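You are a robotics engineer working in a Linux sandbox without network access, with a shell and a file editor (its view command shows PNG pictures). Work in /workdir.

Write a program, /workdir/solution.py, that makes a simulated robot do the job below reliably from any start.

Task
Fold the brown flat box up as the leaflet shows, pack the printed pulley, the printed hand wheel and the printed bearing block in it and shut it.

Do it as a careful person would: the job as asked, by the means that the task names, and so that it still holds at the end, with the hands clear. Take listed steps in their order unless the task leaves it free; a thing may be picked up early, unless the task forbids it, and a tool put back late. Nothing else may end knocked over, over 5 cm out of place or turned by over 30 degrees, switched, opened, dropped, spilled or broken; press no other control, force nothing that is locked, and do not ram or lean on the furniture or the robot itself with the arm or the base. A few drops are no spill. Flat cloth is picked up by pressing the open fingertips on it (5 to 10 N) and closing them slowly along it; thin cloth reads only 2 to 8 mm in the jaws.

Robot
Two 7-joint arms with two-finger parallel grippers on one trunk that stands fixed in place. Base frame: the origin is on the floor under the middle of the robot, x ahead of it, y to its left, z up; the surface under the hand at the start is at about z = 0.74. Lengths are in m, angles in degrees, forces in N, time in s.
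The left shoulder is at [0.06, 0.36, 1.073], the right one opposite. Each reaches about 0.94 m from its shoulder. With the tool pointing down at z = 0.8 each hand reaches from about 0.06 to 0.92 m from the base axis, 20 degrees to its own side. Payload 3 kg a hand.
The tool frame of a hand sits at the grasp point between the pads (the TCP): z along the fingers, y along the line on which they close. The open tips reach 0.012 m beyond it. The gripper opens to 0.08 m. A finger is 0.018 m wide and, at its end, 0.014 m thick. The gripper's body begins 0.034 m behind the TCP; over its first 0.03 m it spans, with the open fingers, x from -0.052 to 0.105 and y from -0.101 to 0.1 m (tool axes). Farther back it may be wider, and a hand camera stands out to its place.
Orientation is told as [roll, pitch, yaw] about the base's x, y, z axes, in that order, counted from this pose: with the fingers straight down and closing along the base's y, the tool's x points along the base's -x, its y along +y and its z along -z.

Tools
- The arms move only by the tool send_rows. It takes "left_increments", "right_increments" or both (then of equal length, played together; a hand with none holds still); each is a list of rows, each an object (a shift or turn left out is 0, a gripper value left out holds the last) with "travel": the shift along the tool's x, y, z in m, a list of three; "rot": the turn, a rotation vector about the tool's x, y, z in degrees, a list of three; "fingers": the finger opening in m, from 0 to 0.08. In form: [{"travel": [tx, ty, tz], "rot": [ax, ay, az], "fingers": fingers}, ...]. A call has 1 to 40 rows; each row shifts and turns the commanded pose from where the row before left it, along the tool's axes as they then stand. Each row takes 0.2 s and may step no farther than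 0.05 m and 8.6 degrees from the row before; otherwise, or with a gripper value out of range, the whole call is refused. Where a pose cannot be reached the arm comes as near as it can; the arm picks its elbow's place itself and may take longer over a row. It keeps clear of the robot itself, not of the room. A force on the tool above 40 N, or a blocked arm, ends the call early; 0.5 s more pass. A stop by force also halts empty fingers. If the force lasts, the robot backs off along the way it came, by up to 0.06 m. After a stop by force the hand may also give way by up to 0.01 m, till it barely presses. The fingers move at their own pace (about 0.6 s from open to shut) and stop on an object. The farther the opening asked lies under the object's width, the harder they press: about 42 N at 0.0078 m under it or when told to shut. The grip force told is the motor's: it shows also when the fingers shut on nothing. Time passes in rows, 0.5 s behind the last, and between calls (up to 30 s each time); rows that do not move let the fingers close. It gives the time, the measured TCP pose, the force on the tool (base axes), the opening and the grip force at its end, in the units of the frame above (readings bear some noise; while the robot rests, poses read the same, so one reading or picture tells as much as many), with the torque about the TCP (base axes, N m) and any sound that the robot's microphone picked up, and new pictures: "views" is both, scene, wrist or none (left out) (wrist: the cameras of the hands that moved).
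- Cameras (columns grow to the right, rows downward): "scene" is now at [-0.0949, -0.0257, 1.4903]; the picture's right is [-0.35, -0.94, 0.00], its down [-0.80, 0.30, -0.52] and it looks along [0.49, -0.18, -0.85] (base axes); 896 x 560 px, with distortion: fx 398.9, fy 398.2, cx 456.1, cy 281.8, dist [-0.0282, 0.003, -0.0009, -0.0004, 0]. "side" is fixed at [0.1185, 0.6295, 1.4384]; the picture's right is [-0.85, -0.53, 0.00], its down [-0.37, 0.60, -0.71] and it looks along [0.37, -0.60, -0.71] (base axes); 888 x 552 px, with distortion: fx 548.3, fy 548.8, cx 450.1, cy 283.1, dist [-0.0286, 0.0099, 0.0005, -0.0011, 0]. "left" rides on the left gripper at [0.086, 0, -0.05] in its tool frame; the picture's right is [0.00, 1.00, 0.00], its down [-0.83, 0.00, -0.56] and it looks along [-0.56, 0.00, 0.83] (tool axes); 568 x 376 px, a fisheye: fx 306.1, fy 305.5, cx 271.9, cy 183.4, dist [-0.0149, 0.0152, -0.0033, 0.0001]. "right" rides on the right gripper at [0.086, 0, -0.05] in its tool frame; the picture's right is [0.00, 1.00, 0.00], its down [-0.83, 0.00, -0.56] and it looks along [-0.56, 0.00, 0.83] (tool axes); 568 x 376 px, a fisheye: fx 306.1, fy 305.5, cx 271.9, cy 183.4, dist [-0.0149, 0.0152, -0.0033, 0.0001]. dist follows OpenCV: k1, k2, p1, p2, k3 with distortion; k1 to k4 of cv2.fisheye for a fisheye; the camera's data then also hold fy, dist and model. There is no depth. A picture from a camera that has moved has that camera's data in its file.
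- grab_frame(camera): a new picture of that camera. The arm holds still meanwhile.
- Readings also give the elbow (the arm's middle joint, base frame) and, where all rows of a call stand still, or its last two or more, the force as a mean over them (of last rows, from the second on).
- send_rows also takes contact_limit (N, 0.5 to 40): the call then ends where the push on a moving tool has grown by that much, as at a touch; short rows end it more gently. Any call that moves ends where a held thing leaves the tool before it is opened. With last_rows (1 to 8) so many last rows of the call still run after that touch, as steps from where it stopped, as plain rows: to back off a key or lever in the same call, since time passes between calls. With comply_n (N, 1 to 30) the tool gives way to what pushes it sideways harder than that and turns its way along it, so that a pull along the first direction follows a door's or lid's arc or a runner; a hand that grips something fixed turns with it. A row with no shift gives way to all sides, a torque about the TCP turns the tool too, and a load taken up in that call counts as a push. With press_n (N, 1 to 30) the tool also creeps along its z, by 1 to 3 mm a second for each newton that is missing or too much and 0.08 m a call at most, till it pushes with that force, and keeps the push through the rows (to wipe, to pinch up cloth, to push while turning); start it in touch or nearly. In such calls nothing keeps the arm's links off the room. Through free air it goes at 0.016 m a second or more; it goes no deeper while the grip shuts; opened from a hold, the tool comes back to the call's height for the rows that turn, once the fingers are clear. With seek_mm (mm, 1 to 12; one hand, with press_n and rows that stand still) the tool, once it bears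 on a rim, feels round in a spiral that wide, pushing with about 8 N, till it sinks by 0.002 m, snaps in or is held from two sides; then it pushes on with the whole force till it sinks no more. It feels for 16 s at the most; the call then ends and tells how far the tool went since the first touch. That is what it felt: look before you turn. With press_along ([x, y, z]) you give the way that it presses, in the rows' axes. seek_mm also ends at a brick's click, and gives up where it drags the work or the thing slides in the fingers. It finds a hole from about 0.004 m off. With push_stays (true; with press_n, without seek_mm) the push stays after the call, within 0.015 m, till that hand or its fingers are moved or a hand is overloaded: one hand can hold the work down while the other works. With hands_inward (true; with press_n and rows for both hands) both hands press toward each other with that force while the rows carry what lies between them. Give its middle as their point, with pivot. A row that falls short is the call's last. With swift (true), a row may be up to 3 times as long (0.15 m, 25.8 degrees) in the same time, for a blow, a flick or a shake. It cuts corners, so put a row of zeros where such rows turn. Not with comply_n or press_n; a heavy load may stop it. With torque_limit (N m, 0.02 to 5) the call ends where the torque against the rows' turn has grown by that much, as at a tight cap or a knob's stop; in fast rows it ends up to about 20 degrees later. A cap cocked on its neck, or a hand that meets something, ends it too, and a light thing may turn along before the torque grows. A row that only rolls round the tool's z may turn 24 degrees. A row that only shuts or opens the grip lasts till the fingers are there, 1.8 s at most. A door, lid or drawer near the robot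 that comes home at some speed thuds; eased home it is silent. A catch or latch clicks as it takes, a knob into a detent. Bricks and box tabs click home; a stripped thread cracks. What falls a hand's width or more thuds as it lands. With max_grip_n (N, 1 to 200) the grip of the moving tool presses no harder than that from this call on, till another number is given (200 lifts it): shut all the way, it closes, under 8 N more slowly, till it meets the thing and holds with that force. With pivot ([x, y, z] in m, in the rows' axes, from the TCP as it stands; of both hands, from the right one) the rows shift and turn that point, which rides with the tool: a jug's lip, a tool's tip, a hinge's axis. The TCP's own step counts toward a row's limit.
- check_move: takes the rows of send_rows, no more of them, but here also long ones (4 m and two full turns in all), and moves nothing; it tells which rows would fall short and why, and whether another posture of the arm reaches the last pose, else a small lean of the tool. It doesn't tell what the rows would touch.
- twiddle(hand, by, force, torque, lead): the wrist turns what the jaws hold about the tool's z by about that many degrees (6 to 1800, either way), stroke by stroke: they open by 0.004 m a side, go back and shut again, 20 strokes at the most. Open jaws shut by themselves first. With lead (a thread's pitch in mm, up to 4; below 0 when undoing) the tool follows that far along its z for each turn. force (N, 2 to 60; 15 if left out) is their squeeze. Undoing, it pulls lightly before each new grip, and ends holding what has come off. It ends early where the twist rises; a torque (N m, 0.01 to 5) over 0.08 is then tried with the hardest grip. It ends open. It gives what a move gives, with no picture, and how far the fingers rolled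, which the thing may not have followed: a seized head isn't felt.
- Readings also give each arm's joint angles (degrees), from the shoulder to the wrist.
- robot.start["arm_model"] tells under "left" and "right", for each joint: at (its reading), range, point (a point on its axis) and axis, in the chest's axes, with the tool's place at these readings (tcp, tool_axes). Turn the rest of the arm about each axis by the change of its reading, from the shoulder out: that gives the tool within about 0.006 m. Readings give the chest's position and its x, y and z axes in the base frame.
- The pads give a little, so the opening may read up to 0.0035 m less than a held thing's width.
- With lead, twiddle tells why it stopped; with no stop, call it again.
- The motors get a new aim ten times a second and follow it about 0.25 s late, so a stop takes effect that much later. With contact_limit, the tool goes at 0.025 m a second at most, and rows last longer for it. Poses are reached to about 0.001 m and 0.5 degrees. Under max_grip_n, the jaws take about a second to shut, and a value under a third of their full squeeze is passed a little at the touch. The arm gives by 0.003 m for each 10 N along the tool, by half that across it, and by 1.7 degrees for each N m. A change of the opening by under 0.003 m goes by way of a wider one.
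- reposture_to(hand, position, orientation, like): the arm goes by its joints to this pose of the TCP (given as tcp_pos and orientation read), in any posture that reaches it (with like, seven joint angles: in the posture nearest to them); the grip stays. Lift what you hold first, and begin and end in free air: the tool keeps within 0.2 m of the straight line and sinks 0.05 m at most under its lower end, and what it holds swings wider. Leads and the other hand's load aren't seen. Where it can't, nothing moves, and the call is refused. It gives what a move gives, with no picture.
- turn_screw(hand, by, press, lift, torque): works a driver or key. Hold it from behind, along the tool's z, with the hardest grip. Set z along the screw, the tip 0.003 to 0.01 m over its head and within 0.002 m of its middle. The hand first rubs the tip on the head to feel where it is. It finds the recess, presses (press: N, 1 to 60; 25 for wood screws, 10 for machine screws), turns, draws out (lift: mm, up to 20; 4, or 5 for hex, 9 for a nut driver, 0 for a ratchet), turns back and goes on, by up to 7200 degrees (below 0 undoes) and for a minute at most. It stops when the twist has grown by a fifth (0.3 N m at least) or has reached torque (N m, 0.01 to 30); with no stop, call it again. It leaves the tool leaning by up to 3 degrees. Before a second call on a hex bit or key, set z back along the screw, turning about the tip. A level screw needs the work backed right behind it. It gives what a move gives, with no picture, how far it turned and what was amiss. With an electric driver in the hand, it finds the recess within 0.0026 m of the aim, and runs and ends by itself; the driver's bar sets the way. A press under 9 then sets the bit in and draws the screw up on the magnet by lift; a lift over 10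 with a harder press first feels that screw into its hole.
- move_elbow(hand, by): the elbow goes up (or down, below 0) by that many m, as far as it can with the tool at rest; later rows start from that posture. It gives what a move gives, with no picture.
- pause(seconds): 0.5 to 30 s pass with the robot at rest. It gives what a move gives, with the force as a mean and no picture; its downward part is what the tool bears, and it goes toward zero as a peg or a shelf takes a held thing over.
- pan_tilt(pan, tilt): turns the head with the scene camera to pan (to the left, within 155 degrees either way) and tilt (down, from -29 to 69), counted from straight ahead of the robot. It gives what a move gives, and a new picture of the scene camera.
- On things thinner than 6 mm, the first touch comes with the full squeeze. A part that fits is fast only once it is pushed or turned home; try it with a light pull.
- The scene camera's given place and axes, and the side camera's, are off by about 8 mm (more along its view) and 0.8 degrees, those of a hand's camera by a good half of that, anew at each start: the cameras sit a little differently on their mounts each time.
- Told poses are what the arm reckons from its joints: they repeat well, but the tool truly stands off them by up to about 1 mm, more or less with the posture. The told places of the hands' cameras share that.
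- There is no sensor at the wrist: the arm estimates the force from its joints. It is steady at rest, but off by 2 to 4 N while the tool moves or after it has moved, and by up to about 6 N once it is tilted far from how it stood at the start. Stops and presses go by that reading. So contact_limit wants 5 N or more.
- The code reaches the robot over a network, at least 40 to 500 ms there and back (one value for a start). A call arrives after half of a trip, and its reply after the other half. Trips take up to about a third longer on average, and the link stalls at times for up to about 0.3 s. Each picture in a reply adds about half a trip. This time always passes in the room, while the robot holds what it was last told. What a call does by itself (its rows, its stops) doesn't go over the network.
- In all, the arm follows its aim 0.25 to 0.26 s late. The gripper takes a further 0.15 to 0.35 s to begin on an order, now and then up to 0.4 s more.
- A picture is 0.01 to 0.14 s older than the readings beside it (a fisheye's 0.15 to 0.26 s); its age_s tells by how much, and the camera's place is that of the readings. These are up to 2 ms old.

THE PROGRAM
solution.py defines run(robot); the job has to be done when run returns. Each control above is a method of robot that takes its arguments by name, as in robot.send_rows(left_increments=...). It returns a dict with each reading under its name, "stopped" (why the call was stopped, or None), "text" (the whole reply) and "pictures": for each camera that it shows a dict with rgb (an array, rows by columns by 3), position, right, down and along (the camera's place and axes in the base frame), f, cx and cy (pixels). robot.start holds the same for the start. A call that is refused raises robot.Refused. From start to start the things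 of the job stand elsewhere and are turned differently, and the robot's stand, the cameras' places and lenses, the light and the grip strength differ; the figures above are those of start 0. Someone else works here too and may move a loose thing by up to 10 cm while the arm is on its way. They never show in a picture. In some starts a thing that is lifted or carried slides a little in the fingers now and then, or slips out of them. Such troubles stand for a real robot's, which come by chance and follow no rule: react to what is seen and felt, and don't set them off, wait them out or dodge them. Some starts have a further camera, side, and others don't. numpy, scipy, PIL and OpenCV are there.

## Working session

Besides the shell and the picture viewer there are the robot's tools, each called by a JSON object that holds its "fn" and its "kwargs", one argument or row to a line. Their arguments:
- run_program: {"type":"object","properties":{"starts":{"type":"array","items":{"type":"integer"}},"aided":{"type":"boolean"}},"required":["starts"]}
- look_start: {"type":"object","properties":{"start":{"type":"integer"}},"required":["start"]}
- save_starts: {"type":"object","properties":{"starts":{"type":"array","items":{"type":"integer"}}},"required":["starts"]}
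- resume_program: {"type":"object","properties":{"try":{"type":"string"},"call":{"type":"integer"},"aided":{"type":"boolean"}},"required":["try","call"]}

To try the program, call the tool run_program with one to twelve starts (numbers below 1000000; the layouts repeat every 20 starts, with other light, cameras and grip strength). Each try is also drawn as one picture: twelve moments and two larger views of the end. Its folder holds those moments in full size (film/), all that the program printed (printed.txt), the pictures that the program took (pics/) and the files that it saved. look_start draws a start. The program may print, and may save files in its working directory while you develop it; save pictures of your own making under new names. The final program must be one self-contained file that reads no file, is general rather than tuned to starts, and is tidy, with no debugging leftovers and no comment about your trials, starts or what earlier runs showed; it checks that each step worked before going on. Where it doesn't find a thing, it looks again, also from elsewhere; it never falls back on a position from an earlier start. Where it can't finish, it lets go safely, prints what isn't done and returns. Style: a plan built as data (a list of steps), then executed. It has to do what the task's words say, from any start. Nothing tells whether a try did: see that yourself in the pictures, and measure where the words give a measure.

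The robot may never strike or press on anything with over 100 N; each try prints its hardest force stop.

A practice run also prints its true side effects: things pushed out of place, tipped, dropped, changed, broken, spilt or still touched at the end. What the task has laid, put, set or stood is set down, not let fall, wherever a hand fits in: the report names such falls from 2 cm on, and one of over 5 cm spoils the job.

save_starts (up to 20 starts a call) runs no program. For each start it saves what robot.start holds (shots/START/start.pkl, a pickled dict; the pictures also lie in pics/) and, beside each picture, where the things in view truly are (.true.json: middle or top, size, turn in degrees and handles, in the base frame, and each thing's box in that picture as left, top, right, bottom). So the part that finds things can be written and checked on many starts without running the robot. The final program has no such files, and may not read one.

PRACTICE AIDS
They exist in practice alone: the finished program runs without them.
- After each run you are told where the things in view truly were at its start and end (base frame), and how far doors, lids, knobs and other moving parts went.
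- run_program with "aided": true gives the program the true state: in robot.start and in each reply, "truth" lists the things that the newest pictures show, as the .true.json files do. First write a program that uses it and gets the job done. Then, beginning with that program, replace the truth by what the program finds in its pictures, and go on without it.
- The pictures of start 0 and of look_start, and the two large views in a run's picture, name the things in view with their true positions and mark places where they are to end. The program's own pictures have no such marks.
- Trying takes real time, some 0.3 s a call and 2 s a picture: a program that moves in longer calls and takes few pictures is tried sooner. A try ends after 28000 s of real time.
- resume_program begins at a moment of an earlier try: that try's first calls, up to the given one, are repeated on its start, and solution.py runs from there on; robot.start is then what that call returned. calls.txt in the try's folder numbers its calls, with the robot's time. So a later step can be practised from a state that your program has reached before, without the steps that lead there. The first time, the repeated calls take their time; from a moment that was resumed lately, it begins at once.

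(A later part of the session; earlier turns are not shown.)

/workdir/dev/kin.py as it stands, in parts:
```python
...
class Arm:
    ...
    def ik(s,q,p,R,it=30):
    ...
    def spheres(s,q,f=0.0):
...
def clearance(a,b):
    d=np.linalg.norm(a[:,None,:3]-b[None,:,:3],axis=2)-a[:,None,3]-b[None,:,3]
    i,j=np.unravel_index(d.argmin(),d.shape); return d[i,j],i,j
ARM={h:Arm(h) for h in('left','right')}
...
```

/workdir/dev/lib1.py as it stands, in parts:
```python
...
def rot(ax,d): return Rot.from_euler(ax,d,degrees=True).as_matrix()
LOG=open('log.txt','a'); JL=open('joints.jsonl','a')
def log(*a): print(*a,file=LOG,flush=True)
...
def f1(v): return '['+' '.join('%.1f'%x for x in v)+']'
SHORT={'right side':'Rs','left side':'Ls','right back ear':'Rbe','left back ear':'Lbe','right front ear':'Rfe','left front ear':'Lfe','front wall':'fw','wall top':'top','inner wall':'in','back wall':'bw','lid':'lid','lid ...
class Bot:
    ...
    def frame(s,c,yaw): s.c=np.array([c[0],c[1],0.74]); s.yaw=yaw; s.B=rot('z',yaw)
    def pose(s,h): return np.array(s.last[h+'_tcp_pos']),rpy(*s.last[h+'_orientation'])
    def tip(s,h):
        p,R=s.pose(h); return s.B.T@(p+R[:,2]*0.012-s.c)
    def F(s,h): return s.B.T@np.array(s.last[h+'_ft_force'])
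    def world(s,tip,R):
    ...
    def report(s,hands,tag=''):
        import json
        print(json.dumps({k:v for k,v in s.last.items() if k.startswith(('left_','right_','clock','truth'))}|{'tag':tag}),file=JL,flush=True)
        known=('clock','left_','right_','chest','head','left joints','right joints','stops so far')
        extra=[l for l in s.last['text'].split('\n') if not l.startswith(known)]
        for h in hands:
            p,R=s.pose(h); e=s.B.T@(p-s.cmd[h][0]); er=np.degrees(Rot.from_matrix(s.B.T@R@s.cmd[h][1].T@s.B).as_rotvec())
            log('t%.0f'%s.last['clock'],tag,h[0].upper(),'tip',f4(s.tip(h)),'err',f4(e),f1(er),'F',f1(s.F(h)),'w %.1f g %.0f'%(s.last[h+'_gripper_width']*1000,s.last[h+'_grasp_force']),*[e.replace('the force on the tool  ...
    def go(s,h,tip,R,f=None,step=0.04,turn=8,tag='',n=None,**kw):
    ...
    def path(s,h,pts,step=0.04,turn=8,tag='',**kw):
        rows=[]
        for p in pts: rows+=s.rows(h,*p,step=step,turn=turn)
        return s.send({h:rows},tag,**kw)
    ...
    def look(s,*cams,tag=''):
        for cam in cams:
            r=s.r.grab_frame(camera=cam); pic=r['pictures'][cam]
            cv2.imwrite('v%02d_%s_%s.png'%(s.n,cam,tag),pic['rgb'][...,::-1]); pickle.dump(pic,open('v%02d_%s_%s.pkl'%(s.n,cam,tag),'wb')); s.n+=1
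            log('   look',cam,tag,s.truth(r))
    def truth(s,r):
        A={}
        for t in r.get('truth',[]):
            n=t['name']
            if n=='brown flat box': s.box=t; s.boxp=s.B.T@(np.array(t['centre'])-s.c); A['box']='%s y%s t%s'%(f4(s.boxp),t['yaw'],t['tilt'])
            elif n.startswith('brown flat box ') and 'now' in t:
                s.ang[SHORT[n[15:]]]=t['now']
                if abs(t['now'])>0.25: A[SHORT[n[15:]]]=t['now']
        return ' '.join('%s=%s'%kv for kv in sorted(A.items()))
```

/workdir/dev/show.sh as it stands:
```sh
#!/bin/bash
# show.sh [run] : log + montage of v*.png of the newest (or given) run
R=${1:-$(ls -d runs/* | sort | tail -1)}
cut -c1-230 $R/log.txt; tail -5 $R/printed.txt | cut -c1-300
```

View /workdir/dev/m0.png

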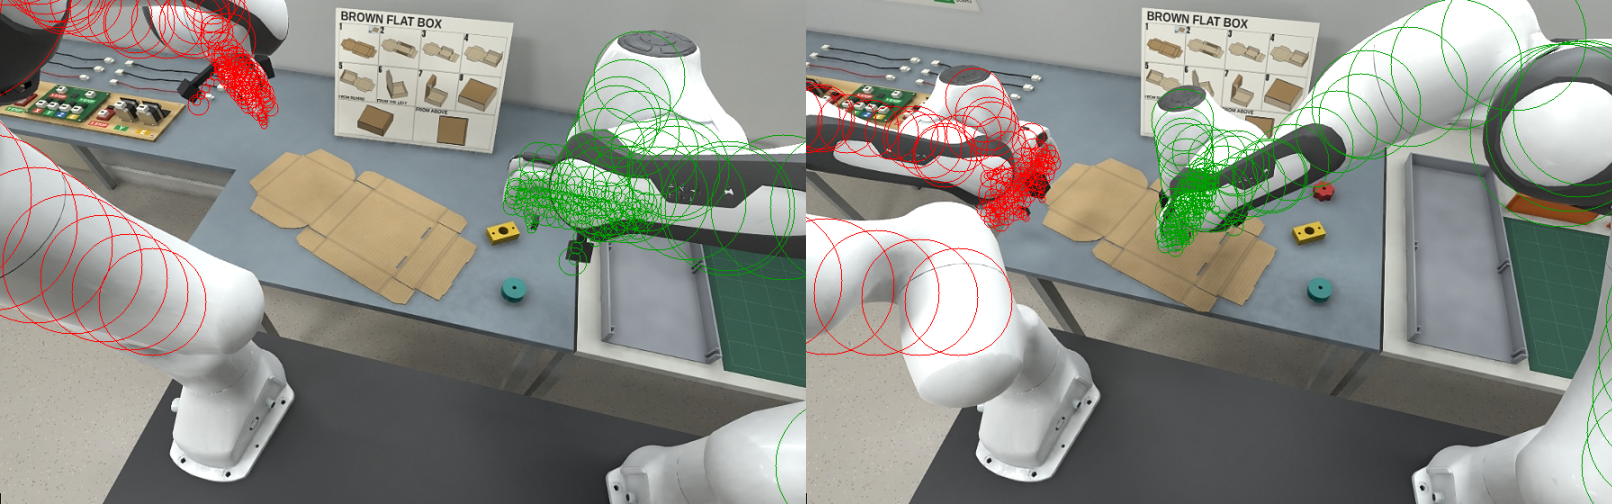

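```bash
cd /workdir
cat > dev/core.py <<'E'
import numpy as np
import cv2
from scipy.spatial.transform import Rotation

HANDS = ('left', 'right')
TOOL_DOWN = np.diag([-1.0, 1.0, -1.0])
TIP_AHEAD = 0.012           # finger ends beyond the TCP
FINGER_Y = 0.0135           # pad to the outer face of a finger's end
FINGER_X = 0.009            # half a finger's width
TABLE_Z = 0.74


class Trouble(Exception):
    """A step did not come out as it should."""


def sind(a):
    return np.sin(np.radians(a))


def cosd(a):
    return np.cos(np.radians(a))


def turn2(a):
    return np.array([[cosd(a), -sind(a)], [sind(a), cosd(a)]])


def wrap(a):
    return (a + 180.0) % 360.0 - 180.0


# ---------------------------------------------------------------- poses
# A pose is [x, y, z, yaw, lean_x, lean_y, jaws]: the middle of the finger ends, the turn about the
# vertical, the way the wrist leans (degrees) and the opening.

def pose(x, y, z, yaw, lean=(0, 0), jaws=0.0):
    return np.array([x, y, z, yaw, lean[0], lean[1], jaws], float)


def axes_of(p):
    lean = Rotation.from_rotvec(np.radians([-p[5], p[4], 0.0]))
    return (lean * Rotation.from_euler('z', p[3], degrees=True)).as_matrix() @ TOOL_DOWN


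def corner_drop(p):
    """How far the lowest corner of the fingers lies under their middle."""
    R = axes_of(p)
    return FINGER_X * abs(R[2, 0]) + (FINGER_Y + p[6] / 2) * abs(R[2, 1])


def raised(p, dz):
    return p + np.array([0, 0, dz, 0, 0, 0, 0])


def changed(p, **parts):
    q = np.array(p, float)
    for name, value in parts.items():
        q[dict(x=0, y=1, z=2, yaw=3, lean=slice(4, 6), jaws=6)[name]] = value
    return q


class Frame:
    """A place and a turn on the table."""

    def __init__(self, x, y, yaw):
        self.xy, self.yaw = np.array([x, y], float), float(yaw)

    def point(self, xy):
        return self.xy + np.asarray(xy, float) @ turn2(self.yaw).T

    def local(self, xy):
        return (np.asarray(xy, float) - self.xy) @ turn2(self.yaw)

    def out(self, p):
        return np.r_[self.point(p[:2]), p[2] + TABLE_Z, p[3] + self.yaw, turn2(self.yaw) @ p[4:6], p[6]]

    def into(self, p):
        return np.r_[self.local(p[:2]), p[2] - TABLE_Z, p[3] - self.yaw, p[4:6] @ turn2(self.yaw), p[6]]


class Arms:
    """Moves both hands along lists of poses and keeps track of what they were told."""

    def __init__(self, robot):
        self.robot, self.last = robot, robot.start
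        self.aim = {hand: pose(0, 0, 0, 0, jaws=self.last[hand + '_gripper_width']) for hand in HANDS}
        for hand in HANDS:
            self.aim[hand][3] = {'left': -75, 'right': 90}[hand]
            self.settle(hand)

    def measured(self, hand):
        Q = Rotation.from_euler('xyz', self.last[hand + '_orientation'], degrees=True).as_matrix()
        up = Q[:, 2]
        slant = np.hypot(up[0], up[1])
        lean = up[:2] / max(slant, 1e-9) * np.degrees(np.arctan2(slant, up[2]))
        Z = Rotation.from_rotvec(np.radians([lean[1], -lean[0], 0.0])).as_matrix() @ Q
        yaw = self.aim[hand][3] + wrap(np.degrees(np.arctan2(Z[1, 0], Z[0, 0])) - self.aim[hand][3])
        return np.r_[np.array(self.last[hand + '_tcp_pos']) - TIP_AHEAD * up, yaw, lean, self.width(hand)]

    def width(self, hand):
        return self.last[hand + '_gripper_width']

    def force(self, hand):
        return np.array(self.last[hand + '_ft_force'])

    def settle(self, hand):
        """Takes the measured pose as the commanded one."""
        self.aim[hand] = changed(self.measured(hand), jaws=self.aim[hand][6])

    def rows(self, hand, poses, step, turn):
        rows, now = [], self.aim[hand]
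        for goal in poses:
            count = 1
            while True:
                way = [now + (goal - now) * k / count for k in range(count + 1)]
                axes = [axes_of(p) for p in way]
                tcps = [p[:3] - TIP_AHEAD * R[:, 2] for p, R in zip(way, axes)]
                shifts = [R.T @ (b - a) for R, a, b in zip(axes, tcps, tcps[1:])]
                turns = [Rotation.from_matrix(A.T @ B).as_rotvec(degrees=True) for A, B in zip(axes, axes[1:])]
                over = max(np.linalg.norm(shifts, axis=1).max() / step, np.linalg.norm(turns, axis=1).max() / turn,
                           abs(goal[3] - now[3]) / count / turn)
                if over <= 1.001:
                    break
                count = max(count + 1, int(count * over))
            for shift, rot, p in zip(shifts, turns, way[1:]):
                rows.append({'travel': shift.tolist(), 'rot': rot.tolist(), 'fingers': float(np.clip(p[6], 0, 0.08))})
            now = goal
        self.aim[hand] = np.array(now, float)
        return rows

    def move(self, ways, step=0.04, turn=8.0, **options):
        """Plays {hand: [poses]}; tells why it stopped, or None."""
        rows = {hand: self.rows(hand, poses, step, turn) for hand, poses in ways.items()}
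        count = max(map(len, rows.values()))
        for first in range(0, count, 40):
            part = {hand + '_increments': (r + [{}] * (count - len(r)))[first:first + 40] for hand, r in rows.items()}
            self.last = self.robot.send_rows(**part, **options)
            if self.last['stopped']:
                for hand in rows:
                    self.settle(hand)
                break
        return self.last['stopped']

    def pause(self, seconds):
        self.last = self.robot.pause(seconds=seconds)
E
cat > dev/dbg.py <<'E'

# ---- development add-on
import pickle, json
LOG=open('log.txt','a'); JL=open('joints.jsonl','a')
def log(*a): print(*a,file=LOG,flush=True)
def f4(v): return '['+' '.join('%.1f'%(x*1000) for x in v)+']'
def f1(v): return '['+' '.join('%.0f'%x for x in v)+']'
SHORT={'right side':'Rs','left side':'Ls','right back ear':'Rbe','left back ear':'Lbe','right front ear':'Rfe','left front ear':'Lfe','front wall':'fw','wall top':'top','inner wall':'in','back wall':'bw','lid':'lid','lid flap':'flap','right lid wing':'Rw','left lid wing':'Lw'}
class Truth:
    def __init__(s): s.ang={}; s.things={}; s.shown={}; s.n=0; s.calls=0
    def take(s,r):
        for t in r.get('truth',[]):
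            n=t['name']; s.things[n]=t
            if n.startswith('brown flat box ') and 'now' in t: s.ang[SHORT[n[15:]]]=t['now']
    def frame(s):
        b=s.things['brown flat box']; c=np.array(b['centre'][:2]); yaw=b['yaw']
        return Frame(c[0],c[1],yaw)
    def news(s,fr):
        A=dict(s.ang)
        if 'brown flat box' in s.things:
            b=s.things['brown flat box']; A['box']='%s y%.0f t%s'%(f1(np.r_[fr.local(b['centre'][:2]),b['centre'][2]-.741]*1000),b['yaw']-fr.yaw,b['tilt'])
        out=[]
        for k,v in sorted(A.items()):
            o=s.shown.get(k,0.0)
            if (v!=o) if k=='box' else abs(v-o)>0.7: out.append('%s=%s'%(k,v if k=='box' else '%.0f'%v)); s.shown[k]=v
        return ' '.join(out)
T=Truth()
class Spy:
    """wraps the robot: counts calls, keeps truth"""
    def __init__(s,r): s._r=r; s.start=r.start; s.Refused=r.Refused; T.take(r.start)
    def __getattr__(s,k):
        f=getattr(s._r,k)
        def g(**kw):
            r=f(**kw); T.calls+=1; T.take(r)
            print(json.dumps({k:v for k,v in r.items() if k.startswith(('left_','right_','clock'))}|{'call':T.calls,'ang':T.ang,'box':T.things.get('brown flat box')}),file=JL,flush=True)
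            return r
        return g
def report(arms,fr,hands,tag=''):
    known=('clock','left_','right_','chest','head','left joints','right joints','stops so far','the force on the tool changed by as much')
    extra=[l[:150] for l in arms.last['text'].split('\n') if l and not l.startswith(known)]
    s=''
    for h in hands:
        m=fr.into(arms.measured(h)); e=m-fr.into(arms.aim[h]); F=arms.force(h); F=np.r_[F[:2]@turn2(fr.yaw),F[2]]
        s+=' %s%s e%s F%s'%(h[0].upper(),f4(m[:3]),f4(e[:3]),f1(F))+(' w%.1f'%(m[6]*1000) if m[6]>0.001 else '')+(' rot%s'%f1(e[3:6]) if abs(e[3:6]).max()>1.5 else '')
    log('c%d t%.0f'%(T.calls,arms.last['clock']),tag+s,'STOP' if arms.last['stopped'] else '',*extra,'|',T.news(fr))
def snap(robot,*cams,tag=''):
    for cam in cams:
        try: r=robot.grab_frame(camera=cam)
        except robot.Refused: continue
        pic=r['pictures'][cam]
        if pic is None: continue
        cv2.imwrite('v%02d_%s_%s.png'%(T.n,cam,tag),pic['rgb'][...,::-1]); pickle.dump((pic,r.get('truth')),open('v%02d_%s_%s.pkl'%(T.n,cam,tag),'wb')); T.n+=1
E
cat > dev/fake.py <<'E'
"""offline dry run: kinematics, arm-arm clearance"""
import sys,pickle,json,numpy as np
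sys.path.insert(0,'/workdir/dev')
from kin import *
R0=np.diag([-1.,1,-1])
class Refused(Exception): pass
class Fake:
    Refused=Refused
    def __init__(s,n):
        s.start=pickle.load(open(f'/workdir/shots/{n}/start.pkl','rb')); s.q={};s.p={};s.R={};s.f={}
        T={}
        import glob
        for f in glob.glob(f'/workdir/shots/{n}/pics/*.true.json'):
            for t in json.load(open(f))['things']: T[t['name']]=t
        s.things=T; s.start['truth']=list(T.values())
        for h in('left','right'):
            s.q[h]=np.array(s.start[h+'_joint angles']); s.p[h]=np.array(s.start[h+'_tcp_pos']); s.R[h]=Rot.from_euler('xyz',s.start[h+'_orientation'],degrees=True).as_matrix()@R0; s.f[h]=0.08
        s.t=0; s.reset(); s.S={h:ARM[h].spheres(s.q[h],0.08) for h in s.q}
    def reset(s): s.minc=(9,0,0); s.short=0; s.lim=99; s.leaf=9
    def reply(s):
        r={'clock':s.t,'stopped':None,'text':'','pictures':{c:None for c in('scene','side','left','right')}}
        for h in s.q:
            r[h+'_tcp_pos']=s.p[h].tolist(); r[h+'_orientation']=Rot.from_matrix(s.R[h]@R0).as_euler('xyz',degrees=True).tolist(); r[h+'_gripper_width']=s.f[h]; r[h+'_ft_force']=[0,0,0]; r[h+'_grasp_force']=0; r[h+'_joint angles']=s.q[h].tolist()
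        return r
    def leaflet_gap(s,S):
        t=s.things.get('box leaflet')
        if not t: return 9
        a=np.radians(t['yaw']); d=S[:,:2]-t['centre'][:2]; u=d@[np.cos(a),np.sin(a)]; v=d@[-np.sin(a),np.cos(a)]; z=S[:,2]-0.74
        # v: toward the back; sloping face from (-.0965,0) to (+.0965,.265)
        n=np.array([-.265,.193])/np.hypot(.265,.193); face=(v+.0965)*n[0]+z*n[1]
        return (np.max([face,np.abs(u)-.21,z-.265,-.0965-v],0)-S[:,3]).min()
    def send_rows(s,left_increments=None,right_increments=None,**kw):
        rows={h:r for h,r in(('left',left_increments),('right',right_increments)) if r}
        n=len(next(iter(rows.values()))); assert 1<=n<=40
        for k in range(n):
            for h,r in rows.items():
                row=r[k]; tr=np.array(row.get('travel',[0,0,0.])); ro=np.array(row.get('rot',[0,0,0.]))
                assert np.linalg.norm(tr)<=.05 and np.linalg.norm(ro)<=8.6
                s.p[h]=s.p[h]+s.R[h]@tr; s.R[h]=s.R[h]@Rot.from_rotvec(ro,degrees=True).as_matrix(); s.f[h]=row.get('fingers',s.f[h])
                if row:
                    s.q[h],e,er=ARM[h].ik(s.q[h],s.p[h],s.R[h]); s.short=max(s.short,e+er*.003); s.S[h]=ARM[h].spheres(s.q[h],s.f[h])
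                    m=np.minimum(s.q[h]-ARM[h].rng[:,0],ARM[h].rng[:,1]-s.q[h]); s.lim=min(s.lim,m.min()); s.leaf=min(s.leaf,s.leaflet_gap(s.S[h]))
            c=clearance(s.S['left'],s.S['right'])
            if c[0]<s.minc[0]: s.minc=(c[0],c[1],c[2],s.S['left'][c[1],2]-.74)
            s.t+=.2
        s.t+=.8
        return s.reply()
    def pause(s,seconds): s.t+=seconds; return s.reply()
    def grab_frame(s,camera): return s.reply()
    def pan_tilt(s,pan,tilt): return s.reply()
    def summary(s):
        o='clr %3.0f(z%3.0f) short %2.0f lim %2.0f leaf %3.0f'%(s.minc[0]*1000,s.minc[-1]*1000,s.short*1000,s.lim,min(s.leaf*1000,999)); s.reset(); return o
E
python3 - <<'E'
import json,glob
for n in range(20):
    T={}
    for f in glob.glob(f'/workdir/shots/{n}/pics/*.true.json'):
        for t in json.load(open(f))['things']: T[t['name']]=t
    b=T['brown flat box']; l=T.get('box leaflet'); tr=T.get('cloth tray')
    print(n,b['centre'][:2],b['yaw'],'leaf',l and (l['centre'][:2],l['yaw']),'tray',tr and tr['centre'][:2],[T[k]['centre'][:2] for k in T if k.startswith('printed')], [k for k in T if not k.startswith(('brown','printed','box leaf','cloth tray'))])
E
```

```text
0 [0.352, 0.003] 2.0 leaf ([0.743, 0.057], -101.0) tray [0.5, -0.51] [[0.533, -0.24], [0.552, -0.126], [0.328, -0.26]] []
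1 [0.525, 0.082] 32.0 leaf None tray [0.65, -0.46] [[0.72, -0.213], [0.568, -0.245], [0.542, -0.161]] []
2 [0.466, 0.125] 25.0 leaf None tray [0.6, -0.36] [[0.415, -0.152], [0.559, -0.13], [0.698, -0.115]] []
3 [0.401, 0.124] 6.0 leaf ([0.758, 0.164], -93.0) tray [0.55, -0.36] [[0.312, -0.058], [0.354, -0.17], [0.579, -0.106]] []
4 [0.518, 0.104] -8.0 leaf None tray [0.6, -0.46] [[0.4, -0.256], [0.506, -0.191], [0.721, -0.093]] []
5 [0.555, 0.124] 6.0 leaf ([0.883, 0.145], -80.0) tray None [[0.663, -0.204], [0.557, -0.196], [0.431, -0.112]] []
6 [0.473, 0.158] 23.0 leaf ([0.747, 0.258], -84.0) tray [0.55, -0.41] [[0.465, -0.104], [0.62, -0.118], [0.377, -0.167]] []
7 [0.398, 0.258] 2.0 leaf ([0.705, 0.276], -88.0) tray None [[0.32, -0.148], [0.402, -0.069], [0.503, -0.024]] []
8 [0.474, 0.153] -4.0 leaf ([0.744, 0.329], -91.0) tray [0.55, -0.36] [[0.322, -0.022], [0.454, -0.104], [0.615, -0.074]] []
9 [0.425, 0.117] 10.0 leaf ([0.768, 0.288], -107.0) tray [0.55, -0.36] [[0.607, -0.095], [0.494, -0.201], [0.665, -0.013]] []
10 [0.456, 0.218] -20.0 leaf ([0.845, 0.228], -85.0) tray [0.55, -0.36] [[0.368, -0.083], [0.642, -0.064], [0.507, -0.045]] []
11 [0.504, 0.071] 23.0 leaf None tray [0.6, -0.46] [[0.504, -0.215], [0.642, -0.23], [0.632, -0.156]] []
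12 [0.413, 0.177] 12.0 leaf ([0.805, 0.195], -82.0) tray [0.55, -0.41] [[0.363, -0.192], [0.459, -0.192], [0.547, -0.089]] []
13 [0.581, 0.018] -14.0 leaf ([0.877, 0.109], -92.0) tray [0.65, -0.46] [[0.43, -0.225], [0.535, -0.248], [0.728, -0.228]] []
14 [0.514, 0.09] 19.0 leaf None tray [0.55, -0.41] [[0.399, -0.136], [0.51, -0.175], [0.639, -0.158]] []
15 [0.527, 0.221] 29.0 leaf None tray [0.65, -0.36] [[0.451, -0.059], [0.526, -0.152], [0.608, -0.09]] []
16 [0.441, 0.073] -8.0 leaf ([0.825, 0.062], -99.0) tray [0.55, -0.46] [[0.598, -0.199], [0.49, -0.208], [0.356, -0.19]] []
17 [0.541, 0.047] -6.0 leaf ([0.817, 0.159], -97.0) tray [0.55, -0.41] [[0.489, -0.195], [0.329, -0.038], [0.318, -0.224]] []
18 [0.398, 0.236] 6.0 leaf None tray None [[0.562, -0.145], [0.374, -0.085], [0.326, -0.18]] []
19 [0.47, 0.148] 4.0 leaf ([0.799, 0.336], -90.0) tray [0.6, -0.36] [[0.408, -0.113], [0.658, -0.16], [0.673, -0.05]] []
```

```bash
cd /workdir; sed -n '/^def run/,$p' runs/008_start0/solution.py; cut -c1-200 runs/008_start0/log.txt | head -30
```

```text
def run(robot):
    b=Bot(robot,[0.3522,0.003],2.2)
    RL=rot('y',-12)@rpy(0,0,0)
    b.send({'left':b.rows('left',[-0.045,0.0,0.15],RL,0.06),'right':b.rows('right',[0.16,-0.15,0.15],rpy(0,0,90),0.0)})
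    b.send({'left':b.rows('left',[-0.045,0.0,0.008],RL),'right':b.rows('right',[0.158,0,0.1],rpy(0,0,90))})
    b.send({'left':[{}]*4},press_n=25,push_stays=True,tag='press')
    b.look('side')
    def arc(th,r,pre=0):
        c,s=np.cos(np.radians(th)),np.sin(np.radians(th))
        return (b.boxp[0]+0.0866+(r-pre)*c+0.0015*s,0.0015+(r-pre)*s-0.0015*c)
    RR,off=rpy(0,0,90),0.0135
    def pose(P,tilt):
        Q=rot('y',tilt); return np.array([P[0],0,P[1]])+Q@np.array([off,0,0]),Q@RR
    b.path('right',[([0.158,0,0.04],RR),([0.158,0,0.005],RR)])
    b.go('right',[0.158,0,-0.005],RR,contact_limit=5,step=0.001,tag='table')
    z=b.tip('right')[2]
    b.go('right',*pose((b.boxp[0]+0.138-0.004,z-0.0015),0),step=0.002,tag='push')
    for t in (8,16,24,32,42,55):
        P=arc(t,0.0515,np.interp(t,[0,20,48],[0.004,0.0045,0.002]))
        b.go('right',*pose((P[0],P[1]-0.0015),0),step=0.002,tag='lift%d'%t)
        if b.ang['Rs']<t/3: break
    b.path('right',[([0.16,0,0.03],RR),([0.17,0,0.08],RR)],step=0.01,tag='off')
    if b.ang['Rs']<12: return
    RR,off=rpy(0,0,180),0.009
    b.path('right',[pose((0.15,0.08),15),pose((0.145,0.006),15)],tag='under')
    b.path('right',[pose(arc(t,r),15) for t,r in((10,0.055),(20,0.049),(35,0.046),(50,0.044),(70,0.04))],step=0.004,tag='70')
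    cur=70
    def sweep(to,tag=''):
        nonlocal cur
        b.path('right',[pose(arc(t,0.04),15) for t in np.linspace(cur,to,int(abs(to-cur)/10)+2)[1:]],tag='%d'%to); cur=to
    for m in (90,110,130,150):
        sweep(m); sweep(max(25,m-65))
        if m in (110,150):
            b.last=robot.pause(seconds=8); b.report(['right'],'wait')
    b.look('side')
t3  L tip [-45.1 -0.1 149.6] err [-0.0 -0.1 -0.3] [-0.1 0.3 0.1] F [0.4 -0.2 0.4] w 60.0 g 0 | box=[-0.2 0.0 1.0] y2.0 t0
t3  R tip [159.3 -149.4 149.3] err [-0.7 0.6 -0.7] [-0.1 -0.1 0.1] F [0.4 -0.4 0.6] w 0.0 g 31 | box=[-0.2 0.0 1.0] y2.0 t0
t5  L tip [-45.3 0.3 8.3] err [-0.3 0.3 0.3] [-0.1 -0.2 0.2] F [-0.8 1.6 2.4] w 60.0 g 0 | box=[-0.2 0.0 1.0] y2.0 t0
t5  R tip [157.1 -0.7 99.6] err [-0.9 -0.6 -0.4] [-0.1 0.0 0.0] F [1.9 0.1 0.3] w 0.0 g 31 | box=[-0.2 0.0 1.0] y2.0 t0
t6 press L tip [-43.9 -0.0 4.8] err [1.1 -0.0 -3.2] [0.0 -0.0 0.2] F [-3.7 7.2 24.7] w 60.0 g 1 | box=[-0.2 0.0 1.0] y2.0 t0
   look side  box=[-0.2 0.0 1.0] y2.0 t0
t8  R tip [156.8 -0.2 4.3] err [-1.2 -0.2 -0.7] [-0.1 0.0 0.0] F [1.5 -0.8 0.4] w 0.0 g 31 | box=[-0.2 0.0 1.0] y2.0 t0
t10 table R tip [157.3 -0.4 0.1] err [0.0 0.0 0.0] [0.0 -0.0 -0.0] F [1.5 -0.5 1.0] w 0.0 g 31 stopped in row 8 (right hand): contact | box=[-0.2 0.0 1.0] y2.0 t0
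t12 push R tip [150.6 -0.6 0.4] err [3.2 -0.6 1.8] [-0.0 -0.3 -0.1] F [9.6 -0.4 -0.1] w 0.0 g 31 | box=[-0.2 0.0 1.0] y2.0 t0
t14 lift8 R tip [149.5 -0.9 6.2] err [2.4 -0.9 1.1] [-0.0 -0.5 -0.1] F [9.9 0.6 -3.0] w 0.0 g 31 | Rs=6.7 box=[-0.2 -1.0 1.0] y2.0 t0
t16 lift16 R tip [148.7 -1.2 11.1] err [3.1 -1.2 -0.4] [-0.0 -0.4 -0.1] F [11.1 1.2 -2.3] w 0.0 g 30 | Rs=12.2 box=[-0.2 -1.0 1.0] y2.0 t0
t17 lift24 R tip [146.8 -1.3 18.3] err [3.0 -1.2 0.4] [-0.1 -0.4 -0.1] F [10.5 0.3 -1.6] w 0.0 g 31 | Rs=20.7 box=[-0.2 -1.0 1.0] y2.0 t0
t19 lift32 R tip [144.1 -1.2 24.6] err [2.6 -1.1 0.4] [-0.1 -0.4 -0.1] F [10.6 -1.6 -1.8] w 0.0 g 31 | Rs=28.4 box=[-0.2 -1.0 1.0] y2.0 t0
t20 lift42 R tip [139.4 -1.0 32.5] err [2.1 -1.0 0.9] [-0.1 -0.3 -0.1] F [9.7 0.6 -1.0] w 0.0 g 31 | Rs=37.8 box=[-0.2 -1.0 1.0] y2.0 t0
t22 lift55 R tip [131.4 -0.7 40.5] err [1.9 -0.7 0.8] [-0.0 -0.3 -0.1] F [9.4 0.5 0.3] w 0.0 g 31 | Rs=50.0 box=[-0.2 -1.0 1.0] y2.0 t0
t25 off R tip [169.5 0.3 80.6] err [-0.5 0.3 0.6] [0.0 0.0 0.0] F [0.7 -0.5 -1.6] w 0.0 g 30 | Rs=21.0 box=[-0.2 -1.0 1.0] y2.0 t0
t28 under R tip [152.6 0.2 3.7] err [-1.1 0.2 0.0] [0.1 0.3 0.1] F [0.8 0.3 0.6] w 0.0 g 31 | Rs=21.0 box=[-0.2 -1.0 1.0] y2.0 t0
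t32 70 R tip [111.4 -0.4 37.1] err [1.3 -0.4 0.9] [0.2 0.1 -0.2] F [6.1 0.7 0.8] w 0.0 g 30 | Rs=69.5 box=[-0.2 -1.0 1.0] y2.0 t0
t34 90 R tip [98.3 -0.5 40.0] err [1.8 -0.5 0.8] [0.1 -0.0 -0.1] F [6.1 2.3 -0.1] w 0.0 g 31 | Rs=87.2 box=[-0.2 -1.0 1.0] y2.0 t0
t36 25 R tip [131.8 -0.4 14.5] err [-0.1 -0.4 -0.2] [0.1 0.2 -0.0] F [1.2 1.2 1.1] w 0.0 g 31 | Rs=42.5 box=[-0.2 -1.0 1.0] y2.0 t0
t38 110 R tip [84.6 -0.2 38.0] err [1.9 -0.3 0.7] [0.1 -0.0 -0.1] F [6.9 0.4 0.3] w 0.0 g 30 | Rs=107.1 box=[-0.2 -1.0 1.0] y2.0 t0
t41 45 R tip [123.5 0.1 26.3] err [-0.8 0.0 -0.1] [0.1 0.3 -0.0] F [0.4 1.0 0.0] w 0.0 g 31 | Rs=53.1 box=[-0.2 -1.0 1.0] y2.0 t0
t49 wait R tip [123.7 -0.2 26.3] err [-0.6 -0.2 -0.1] [0.1 0.2 -0.0] F [0.5 1.0 -0.2] w 0.0 g 31 | Rs=53.1 box=[-0.2 -1.0 1.0] y2.0 t0
t52 130 R tip [72.0 -0.8 32.0] err [1.5 -0.8 1.2] [0.1 -0.0 -0.1] F [5.7 0.8 3.0] w 0.0 g 31 | Rs=127.5 box=[-0.2 -1.0 1.0] y2.0 t0
t54 65 R tip [113.3 0.1 34.4] err [0.1 0.0 -0.4] [0.1 0.3 -0.1] F [0.0 0.8 -0.5] w 0.0 g 30 | Rs=67.1 box=[-0.2 -1.0 1.0] y2.0 t0
t56 150 R tip [64.5 -0.4 26.0] err [3.4 -0.4 5.5] [0.1 -0.0 -0.2] F [7.8 -2.1 11.2] w 0.0 g 31 | Rbe=-10.3 Rfe=-10.3 Rs=140.7 box=[-0.2 -1.0 1.0] y2.0 t0
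t59 85 R tip [99.9 0.1 39.5] err [-0.1 0.0 0.6] [0.1 0.2 -0.0] F [0.6 1.4 0.1] w 0.0 g 31 | Rbe=-2.2 Rfe=-2.3 Rs=85.6 box=[-0.2 -1.0 1.0] y2.0 t0
t67 wait R tip [99.9 -0.0 39.5] err [-0.1 -0.1 0.6] [0.1 0.2 -0.0] F [0.5 1.2 -0.2] w 0.0 g 31 | Rbe=-2.2 Rfe=-2.2 Rs=85.6 box=[-0.2 -1.0 1.0] y2.0 t0
   look side  Rbe=-2.2 Rfe=-2.2 Rs=85.6 box=[-0.2 -1.0 1.0] y2.0 t0
```

```bash
cd /workdir; cat > dev/steps.py <<'E'

# ---------------------------------------------------------------- the box (its own frame)
CARD = 0.003
SIDE_X, SIDE_L, SIDE_Y = 0.0866, 0.0514, 0.0883
EAR_L = 0.058
END_Y = 0.0916
GIVE = 0.0003               # m of give for each N
CLEAR = 0.13                # finger ends at this height pass over the folded tray
AWAY = {'left': 1, 'right': -1}
OTHER = {'left': 'right', 'right': 'left'}


def fold_way(length, top, reach, bite=0.0042):
    """Where the lower edge of a finger goes, as (outward, up, angle) from a crease, to fold a flat panel.

    The finger first bites into the panel's edge and lifts it by friction, then pushes on its face.
    """
    way = [(length - bite, -0.0015, 0)]
    for a in (8, 16, 24, 32, 42, 55):
        r = length - np.interp(a, [0, 20, 48], [bite, bite + 0.0005, 0.002])
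        way.append((r * cosd(a) + CARD / 2 * sind(a), r * sind(a) - CARD / 2 * cosd(a), a))
    for a in np.linspace(70, top, int((top - 70) / 12) + 2):
        r = np.interp(a, [55, 85], [length - 0.003, reach])
        way.append((r * cosd(a) + CARD / 2 * sind(a), CARD / 2 + r * sind(a) - CARD / 2 * cosd(a), a))
    return way


class Job:
    def __init__(self, robot):
        self.robot, self.arms = robot, Arms(robot)
        self.box = None

    # ---- moves in the box's frame
    def at(self, hand):
        return self.box.into(self.arms.aim[hand])

    def go(self, step=0.04, turn=8.0, options=None, tag='', **ways):
        ways = {hand: [self.box.out(p) for p in poses] for hand, poses in ways.items()}
        stopped = self.arms.move(ways, step, turn, **(options or {}))
        report(self.arms, self.box, ways, tag)
        return stopped

    def over(self, hand, goal, height=CLEAR):
        """The way up, across and down to just above a pose."""
        now = self.at(hand)
        top = max(height, goal[2])
        return [changed(now, z=max(now[2], top)), changed(goal, z=top), goal]

    def rest_pose(self, hand):
        s = AWAY[hand]
        return pose(0, s * 0.27, 0.2, -s * 90, jaws=0)

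    def press_way(self, p, newtons, height=CARD):
        return changed(p, z=height + corner_drop(p) - GIVE * newtons)

    def fold_side(self, sx, pusher):
        holder, s = OTHER[pusher], AWAY[pusher]
        hold = pose(0, -s * 0.05, 0.03, 0 if sx > 0 else 0, (8, -s * 18))
        yaw, y = -s * 90, s * 0.062
        start = pose(sx * (SIDE_X + SIDE_L + FINGER_Y + 0.005), y, 0.012, yaw)
        self.go(**{holder: self.over(holder, hold), pusher: self.over(pusher, changed(start, z=0.1))}, tag='over')
        self.arms.settle(holder)
        self.go(**{holder: [self.press_way(hold, 0), self.press_way(hold, 27)], pusher: [start, changed(start, z=0.004)]}, step=0.015, tag='press')
        report(self.arms, self.box, [holder])
        way = []
        for u, z, a in fold_way(SIDE_L, 146, 0.041):
            lean = np.interp(a, [32, 80], [0, 11])
            p = pose(sx * (SIDE_X + u + FINGER_Y), y, z, yaw, (0, s * lean))
            way.append(raised(p, corner_drop(p)))
        self.go(**{pusher: [changed(start, z=-0.0015)]}, step=0.002, tag='down')
        self.go(**{pusher: way[:7]}, step=0.003, tag='lift')
        self.go(**{pusher: way[7:]}, step=0.008, tag='fold')
        report(self.arms, self.box, [holder])
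        snap(self.robot, 'side', tag='fold')
        self.arms.pause(6)
        out = changed(way[8], z=0.07)
        self.go(**{pusher: way[-2:7:-1] + [out, changed(out, z=CLEAR)]}, step=0.015, tag='back')
        self.go(**{holder: [changed(hold, z=CLEAR), self.rest_pose(holder)], pusher: [self.rest_pose(pusher)]}, tag='rest')
E
cat > dev/t_fake.py <<'E'
import sys,os; sys.path.insert(0,'/workdir/dev'); os.chdir('/tmp')
from fake import Fake
src=''.join(open('/workdir/dev/'+f).read() for f in('core.py','dbg.py','steps.py'))
exec(src)
snap=lambda *a,**k:None
for n in range(20):
    o=[]
    for pusher in('right','left'):
        f=Fake(n); T=Truth(); r=Spy(f); j=Job(r); j.box=T.frame()
        j.go(left=[j.rest_pose('left')],right=[j.rest_pose('right')]); f.reset()
        j.fold_side(-1,pusher); o.append(f.summary())
    print(n,j.box.xy,j.box.yaw,' | '.join(o))
E
time python3 dev/t_fake.py
```

```text
0 [0.352 0.003] 2.0 clr  18(z 85) short  1 lim  0 leaf 230 | clr  18(z 90) short 24 lim  0 leaf 206
1 [0.525 0.082] 32.0 clr  18(z 85) short  0 lim  7 leaf 999 | clr  18(z 90) short  0 lim  7 leaf 999
2 [0.466 0.125] 25.0 clr  18(z 85) short  0 lim  2 leaf 999 | clr  18(z 90) short 15 lim  0 leaf 999
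3 [0.401 0.124] 6.0 clr  18(z 85) short  0 lim  5 leaf 219 | clr   8(z225) short 116 lim  0 leaf 196
4 [0.518 0.104] -8.0 clr  18(z 85) short  0 lim 31 leaf 999 | clr  18(z 90) short  0 lim 10 leaf 999
5 [0.555 0.124] 6.0 clr  18(z 85) short  0 lim 32 leaf 181 | clr  18(z 90) short  0 lim 15 leaf 192
6 [0.473 0.158] 23.0 clr  18(z 85) short  0 lim  5 leaf 152 | clr  18(z 90) short 16 lim  0 leaf 112
7 [0.398 0.258] 2.0 clr  18(z 85) short  0 lim 11 leaf 171 | clr -94(z240) short 893 lim  0 leaf 170
8 [0.474 0.153] -4.0 clr  18(z 85) short  0 lim 26 leaf 126 | clr  18(z 90) short 12 lim  0 leaf 137
9 [0.425 0.117] 10.0 clr  18(z 85) short  0 lim  6 leaf 138 | clr  18(z 90) short 56 lim  0 leaf 110
10 [0.456 0.218] -20.0 clr  18(z 85) short  0 lim 28 leaf 191 | clr  18(z 90) short 72 lim  0 leaf 217
11 [0.504 0.071] 23.0 clr  18(z 85) short  0 lim 10 leaf 999 | clr  18(z 90) short  0 lim  8 leaf 999
12 [0.413 0.177] 12.0 clr  18(z 85) short  0 lim  4 leaf 253 | clr -18(z256) short 170 lim  0 leaf 243
13 [0.581 0.018] -14.0 clr  18(z 85) short  0 lim 31 leaf 131 | clr  18(z 90) short  0 lim 28 leaf 166
14 [0.514 0.09 ] 19.0 clr  18(z 85) short  0 lim 14 leaf 999 | clr  18(z 90) short  0 lim 10 leaf 999
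15 [0.527 0.221] 29.0 clr  18(z 85) short  0 lim 11 leaf 999 | clr  18(z 90) short  0 lim  4 leaf 999
16 [0.441 0.073] -8.0 clr  18(z 85) short  0 lim 16 leaf 243 | clr  18(z 90) short  0 lim  2 leaf 240
17 [0.541 0.047] -6.0 clr  18(z 85) short  0 lim 29 leaf 127 | clr  18(z 90) short  0 lim 19 leaf 124
18 [0.398 0.236] 6.0 clr  18(z 85) short  0 lim  8 leaf 999 | clr  70(z337) short 530 lim  0 leaf 999
19 [0.47  0.148] 4.0 clr  18(z 85) short  0 lim 19 leaf 195 | clr  18(z 90) short  5 lim  0 leaf 184
real	0m11.370s
user	0m10.816s
sys	0m0.231s
```

```bash
cd /workdir; python3 - <<'E'
s=open('dev/steps.py').read()
s=s.replace("hold = pose(0, -s * 0.05, 0.03, 0 if sx > 0 else 0, (8, -s * 18))","hold = pose(0, -s * 0.05, 0.03, 0, (10, -s * 18))")
s+='''
    def shift_box(self, goal, hand, angle):
        """Takes the box by its near side and slides it to a new place."""
        r = 0.027
        grip = pose(-SIDE_X - r * cosd(angle), 0.04, CARD / 2 + r * sind(angle), -AWAY[hand] * 90, (angle - 90, 0), 0.035)
        above = grip + np.array([-0.06 * cosd(angle), 0, 0.06, 0, 0, 0, 0])
        self.go(**{hand: self.over(hand, above)}, tag='over')
        self.arms.settle(hand)
        self.go(**{hand: [grip]}, step=0.02, tag='down')
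        self.go(**{hand: [changed(grip, jaws=0)]}, tag='grip')
        self.box = goal
        self.go(**{hand: [changed(grip, jaws=0)]}, step=0.012, turn=3, tag='slide')
        self.go(**{hand: [grip]}, tag='open')
        self.go(**{hand: [above, changed(above, z=CLEAR)]}, tag='up')
'''
open('dev/steps.py','w').write(s)
E
cat > dev/e2.py <<'E'

def run(robot):
    robot=Spy(robot); j=Job(robot); j.box=T.frame()
    j.go(left=[j.rest_pose('left')],right=[j.rest_pose('right')])
    snap(robot,'scene')
    j.box=T.frame()
    j.fold_side(-1,'right')
    snap(robot,'scene'); j.box=T.frame()
    j.shift_box(Frame(.46,.13,0),'left',T.ang['Ls'])
    j.go(left=[j.rest_pose('left')],right=[j.rest_pose('right')])
    snap(robot,'scene'); j.box=T.frame()
    j.fold_side(1,'right')
    snap(robot,'scene')
E
cat > dev/build.sh <<'E'
#!/bin/bash
cd /workdir; cat dev/core.py dev/dbg.py dev/steps.py dev/$1.py > solution.py; python3 -m py_compile solution.py
E
chmod +x dev/build.sh; dev/build.sh e2
```

```text
(no output)
```

{"fn": "run_program", "kwargs": {
  "starts": [2],
  "aided": true
}}

```text
start 2: the program ran to its end; ended at 74 s after 30 calls; force stops 1, the hardest at 40 N; side effects: none; picture: runs/012_start2/film.png
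truly, at the start (base frame, m): brown flat box middle [0.466, 0.125, 0.741], turned 25.0 degrees; printed pulley middle [0.415, -0.152, 0.75], turned 15.0 degrees; brown flat box inside top [0.465, 0.127, 0.743], turned 25.0 degrees; printed hand wheel middle [0.559, -0.13, 0.75], turned 149.0 degrees; printed bearing block middle [0.698, -0.115, 0.75], turned -3.0 degrees; brown flat box right side middle [0.568, 0.172, 0.741], turned to -0.0 degrees (shut 90.0, open 0.0); brown flat box right back ear middle [0.519, 0.278, 0.741], turned to 0.0 degrees (shut 90.0, open 0.0); brown flat box back wall middle [0.417, 0.232, 0.741], turned to -0.0 degrees (shut 90.0, open 0.0); brown flat box right front ear middle [0.616, 0.065, 0.741], turned to -0.0 degrees (shut 90.0, open 0.0); brown flat box front wall middle [0.514, 0.018, 0.741], turned to -0.0 degrees (shut 90.0, open 0.0); cloth tray middle [0.6, -0.36, 0.76], turned -90.0 degrees; brown flat box right lid wing middle [0.462, 0.379, 0.741], turned to 0.0 degrees (shut 90.0, open 0.0); brown flat box wall top middle [0.526, -0.008, 0.741], turned to -0.0 degrees (shut 90.0, open 0.0); brown flat box left side middle [0.364, 0.078, 0.741], turned to 0.0 degrees (shut 90.0, open 0.0); brown flat box lid middle [0.37, 0.334, 0.741], turned to -0.0 degrees (shut 90.0, open 0.0); brown flat box left back ear middle [0.315, 0.185, 0.741], turned to 0.0 degrees (shut 90.0, open 0.0)
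truly, at the end (base frame, m): brown flat box middle [0.467, 0.125, 0.741], turned 24.0 degrees; printed pulley middle [0.415, -0.152, 0.75], turned 15.0 degrees; brown flat box inside top [0.466, 0.127, 0.743], turned 24.0 degrees; printed hand wheel middle [0.559, -0.13, 0.75], turned 149.0 degrees; printed bearing block middle [0.698, -0.115, 0.75], turned -3.0 degrees; brown flat box lid middle [0.372, 0.334, 0.742], turned to -0.1 degrees (shut 90.0, open 0.0); brown flat box lid flap middle [0.328, 0.431, 0.742], turned to 0.0 degrees (shut 90.0, open 0.0); brown flat box inner wall middle [0.539, -0.034, 0.742], turned to -0.1 degrees (shut 90.0, open 0.0); brown flat box left lid wing middle [0.278, 0.295, 0.742], turned to -0.0 degrees (shut 90.0, open 0.0); brown flat box right lid wing middle [0.464, 0.379, 0.742], turned to 0.0 degrees (shut 90.0, open 0.0); brown flat box wall top middle [0.528, -0.008, 0.742], turned to -0.1 degrees (shut 90.0, open 0.0); brown flat box front wall middle [0.516, 0.018, 0.742], turned to 0.2 degrees (shut 90.0, open 0.0); brown flat box back wall middle [0.419, 0.232, 0.742], turned to 0.0 degrees (shut 90.0, open 0.0); brown flat box right front ear middle [0.618, 0.064, 0.744], turned to 0.1 degrees (shut 90.0, open 0.0); brown flat box left back ear middle [0.317, 0.185, 0.742], turned to 1.1 degrees (shut 90.0, open 0.0); brown flat box right back ear middle [0.521, 0.278, 0.744], turned to 1.0 degrees (shut 90.0, open 0.0)
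truly, parts that move: brown flat box right side turns from 90 (shut) to 0 (open) degrees: -0 at the start, -0 to 4.7 on the way, 4.7 at the end; brown flat box right back ear turns from 90 (shut) to 0 (open) degrees: 0 at the start, 0 to 1.1 on the way, 1 at the end; brown flat box back wall turns from 90 (shut) to 0 (open) degrees: -0 at the start, -0 to 0.1 on the way, 0 at the end; brown flat box right front ear turns from 90 (shut) to 0 (open) degrees: -0 at the start, -0 to 0.1 on the way, 0.1 at the end; brown flat box front wall turns from 90 (shut) to 0 (open) degrees: -0 at the start, -0 to 0.2 on the way, 0.2 at the end; brown flat box right lid wing turns from 90 (shut) to 0 (open) degrees: 0 at the start, 0 to 0 on the way, 0 at the end; brown flat box wall top turns from 90 (shut) to 0 (open) degrees: -0 at the start, -0.1 to -0 on the way, -0.1 at the end; brown flat box left side turns from 90 (shut) to 0 (open) degrees: 0 at the start, 0 to 0.1 on the way, 0.1 at the end
```

```bash
cd /workdir; dev/show.sh
```

```text
c1 t4  L[-0.2 269.7 200.6] e[-0.2 -0.3 0.6] F[0 1 0] R[-0.1 -270.5 200.2] e[-0.1 -0.5 0.2] F[1 -0 1]  | box=[0 0 0] y0 t0
c3 t8 over L[-0.8 49.6 30.6] e[-0.8 -0.4 0.6] F[0 -2 2] R[-157.1 -62.2 100.7] e[-0.6 -0.2 0.7] F[-2 -1 1]  | 
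c4 t9 press L[1.1 49.6 5.6] e[1.1 -0.4 5.0] F[-1 -0 19] R[-156.9 -62.4 4.5] e[-0.4 -0.4 0.5] F[0 -2 0]  | 
c4 t9  L[1.1 49.6 5.6] e[1.1 -0.4 5.0] F[-1 -0 19]  | 
c5 t11 down R[-156.7 -62.8 1.0] e[0.0 0.0 0.0] F[0 -3 1] STOP stopped in row 3 (right hand): the force on the tool passed its limit at 40 N (the readings are from after the stop); the commanded pose is now the me | 
c6 t16 lift R[-130.1 -61.5 39.8] e[-0.4 0.5 -0.6] F[-1 0 2]  | Lbe=1 Rbe=1 box=[4 1 0] y1 t0
c7 t18 fold R[-67.9 -61.6 25.9] e[-0.9 0.4 -1.5] F[-3 0 0]  | 
c7 t18  L[2.7 49.7 7.2] e[2.7 -0.3 6.6] F[2 -1 7]  | 
c10 t28 back R[-108.5 -62.0 128.8] e[-0.2 -0.0 -1.2] F[-0 -2 0]  | 
c11 t32 rest L[-1.7 268.4 206.0] e[-1.7 -1.6 6.0] F[1 -1 -0] R[0.3 -269.4 199.1] e[0.3 0.6 -0.9] F[2 -0 -0]  | box=[4 1 1] y1 t0
c13 t34 over L[-18.2 243.5 198.9] e[155.4 203.5 137.4] F[1 -1 0] w6.0 rot[-1 80 -0]  left hand out of reach, approached as far as the arm can: row 3 (row 3: the arm would meet the robot's body; short by 0.019 m and 6.0 degrees) | 
c14 t36 down L[-18.3 243.5 199.0] e[95.3 203.5 197.5] F[1 -1 0] w35.0 rot[-1 80 -0]  left hand out of reach, approached as far as the arm can: row 1 (row 1: the arm would meet the robot's body; short by 0.019 m and 5.0 degrees) | 
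c15 t37 grip L[-18.3 243.5 199.0] e[95.3 203.5 197.5] F[1 -1 0] rot[-1 80 -0]  | 
c16 t38 slide L[-114.2 207.8 199.0] e[-0.6 167.8 197.5] F[1 -1 0] rot[25 81 -5]  left hand out of reach, approached as far as the arm can: row 1 (row 1: the arm would meet the robot's body; short by 0.007 m and 3.0 degrees) | box=
c17 t39 open L[-114.2 207.8 199.0] e[-0.6 167.8 197.5] F[2 -0 0] w35.0 rot[25 81 -5]  | 
c18 t40 up L[-8.5 257.7 279.8] e[165.1 217.7 149.8] F[1 1 -1] w35.0 rot[25 82 -5]  | 
c19 t44  L[-20.2 508.8 123.1] e[-20.2 238.8 -76.9] F[-1 -0 2] rot[26 73 34] R[-0.1 -269.7 199.5] e[-0.1 0.3 -0.5] F[-1 0 0]  | 
c21 t48 over L[26.4 247.0 104.4] e[26.4 197.0 74.4] F[-1 -2 -1] rot[43 67 10] R[156.3 -61.2 98.8] e[-0.2 0.8 -1.2] F[1 -3 0]  | box=[0 0 1] y0 t0
c22 t52 press L[-0.1 50.1 5.9] e[-0.1 0.1 5.4] F[-4 3 19] R[156.9 -61.8 3.4] e[0.4 0.2 -0.6] F[0 -1 -2]  | box=[-0 -1 0] y0 t0
c22 t52  L[-0.1 50.1 5.9] e[-0.1 0.1 5.4] F[-4 3 19]  | 
c23 t53 down R[156.3 -61.7 0.2] e[-0.2 0.3 1.7] F[0 -2 4]  | 
c24 t58 lift R[129.4 -61.6 39.0] e[-0.2 0.4 -1.4] F[-0 -1 1]  | Rs=5 box=[-3 -1 0] y-2 t0
c25 t61 fold R[67.2 -61.3 26.6] e[0.3 0.7 -0.8] F[0 -1 -1]  | 
c25 t61  L[-0.0 50.0 5.9] e[-0.0 0.0 5.4] F[-4 2 19]  | 
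c28 t70 back R[107.8 -60.8 128.7] e[-0.5 1.2 -1.3] F[0 -0 0]  | 
c29 t74 rest L[0.5 270.2 200.0] e[0.5 0.2 0.0] F[1 -2 -2] R[-0.2 -269.0 198.4] e[-0.2 1.0 -1.6] F[0 0 1]  | 
```

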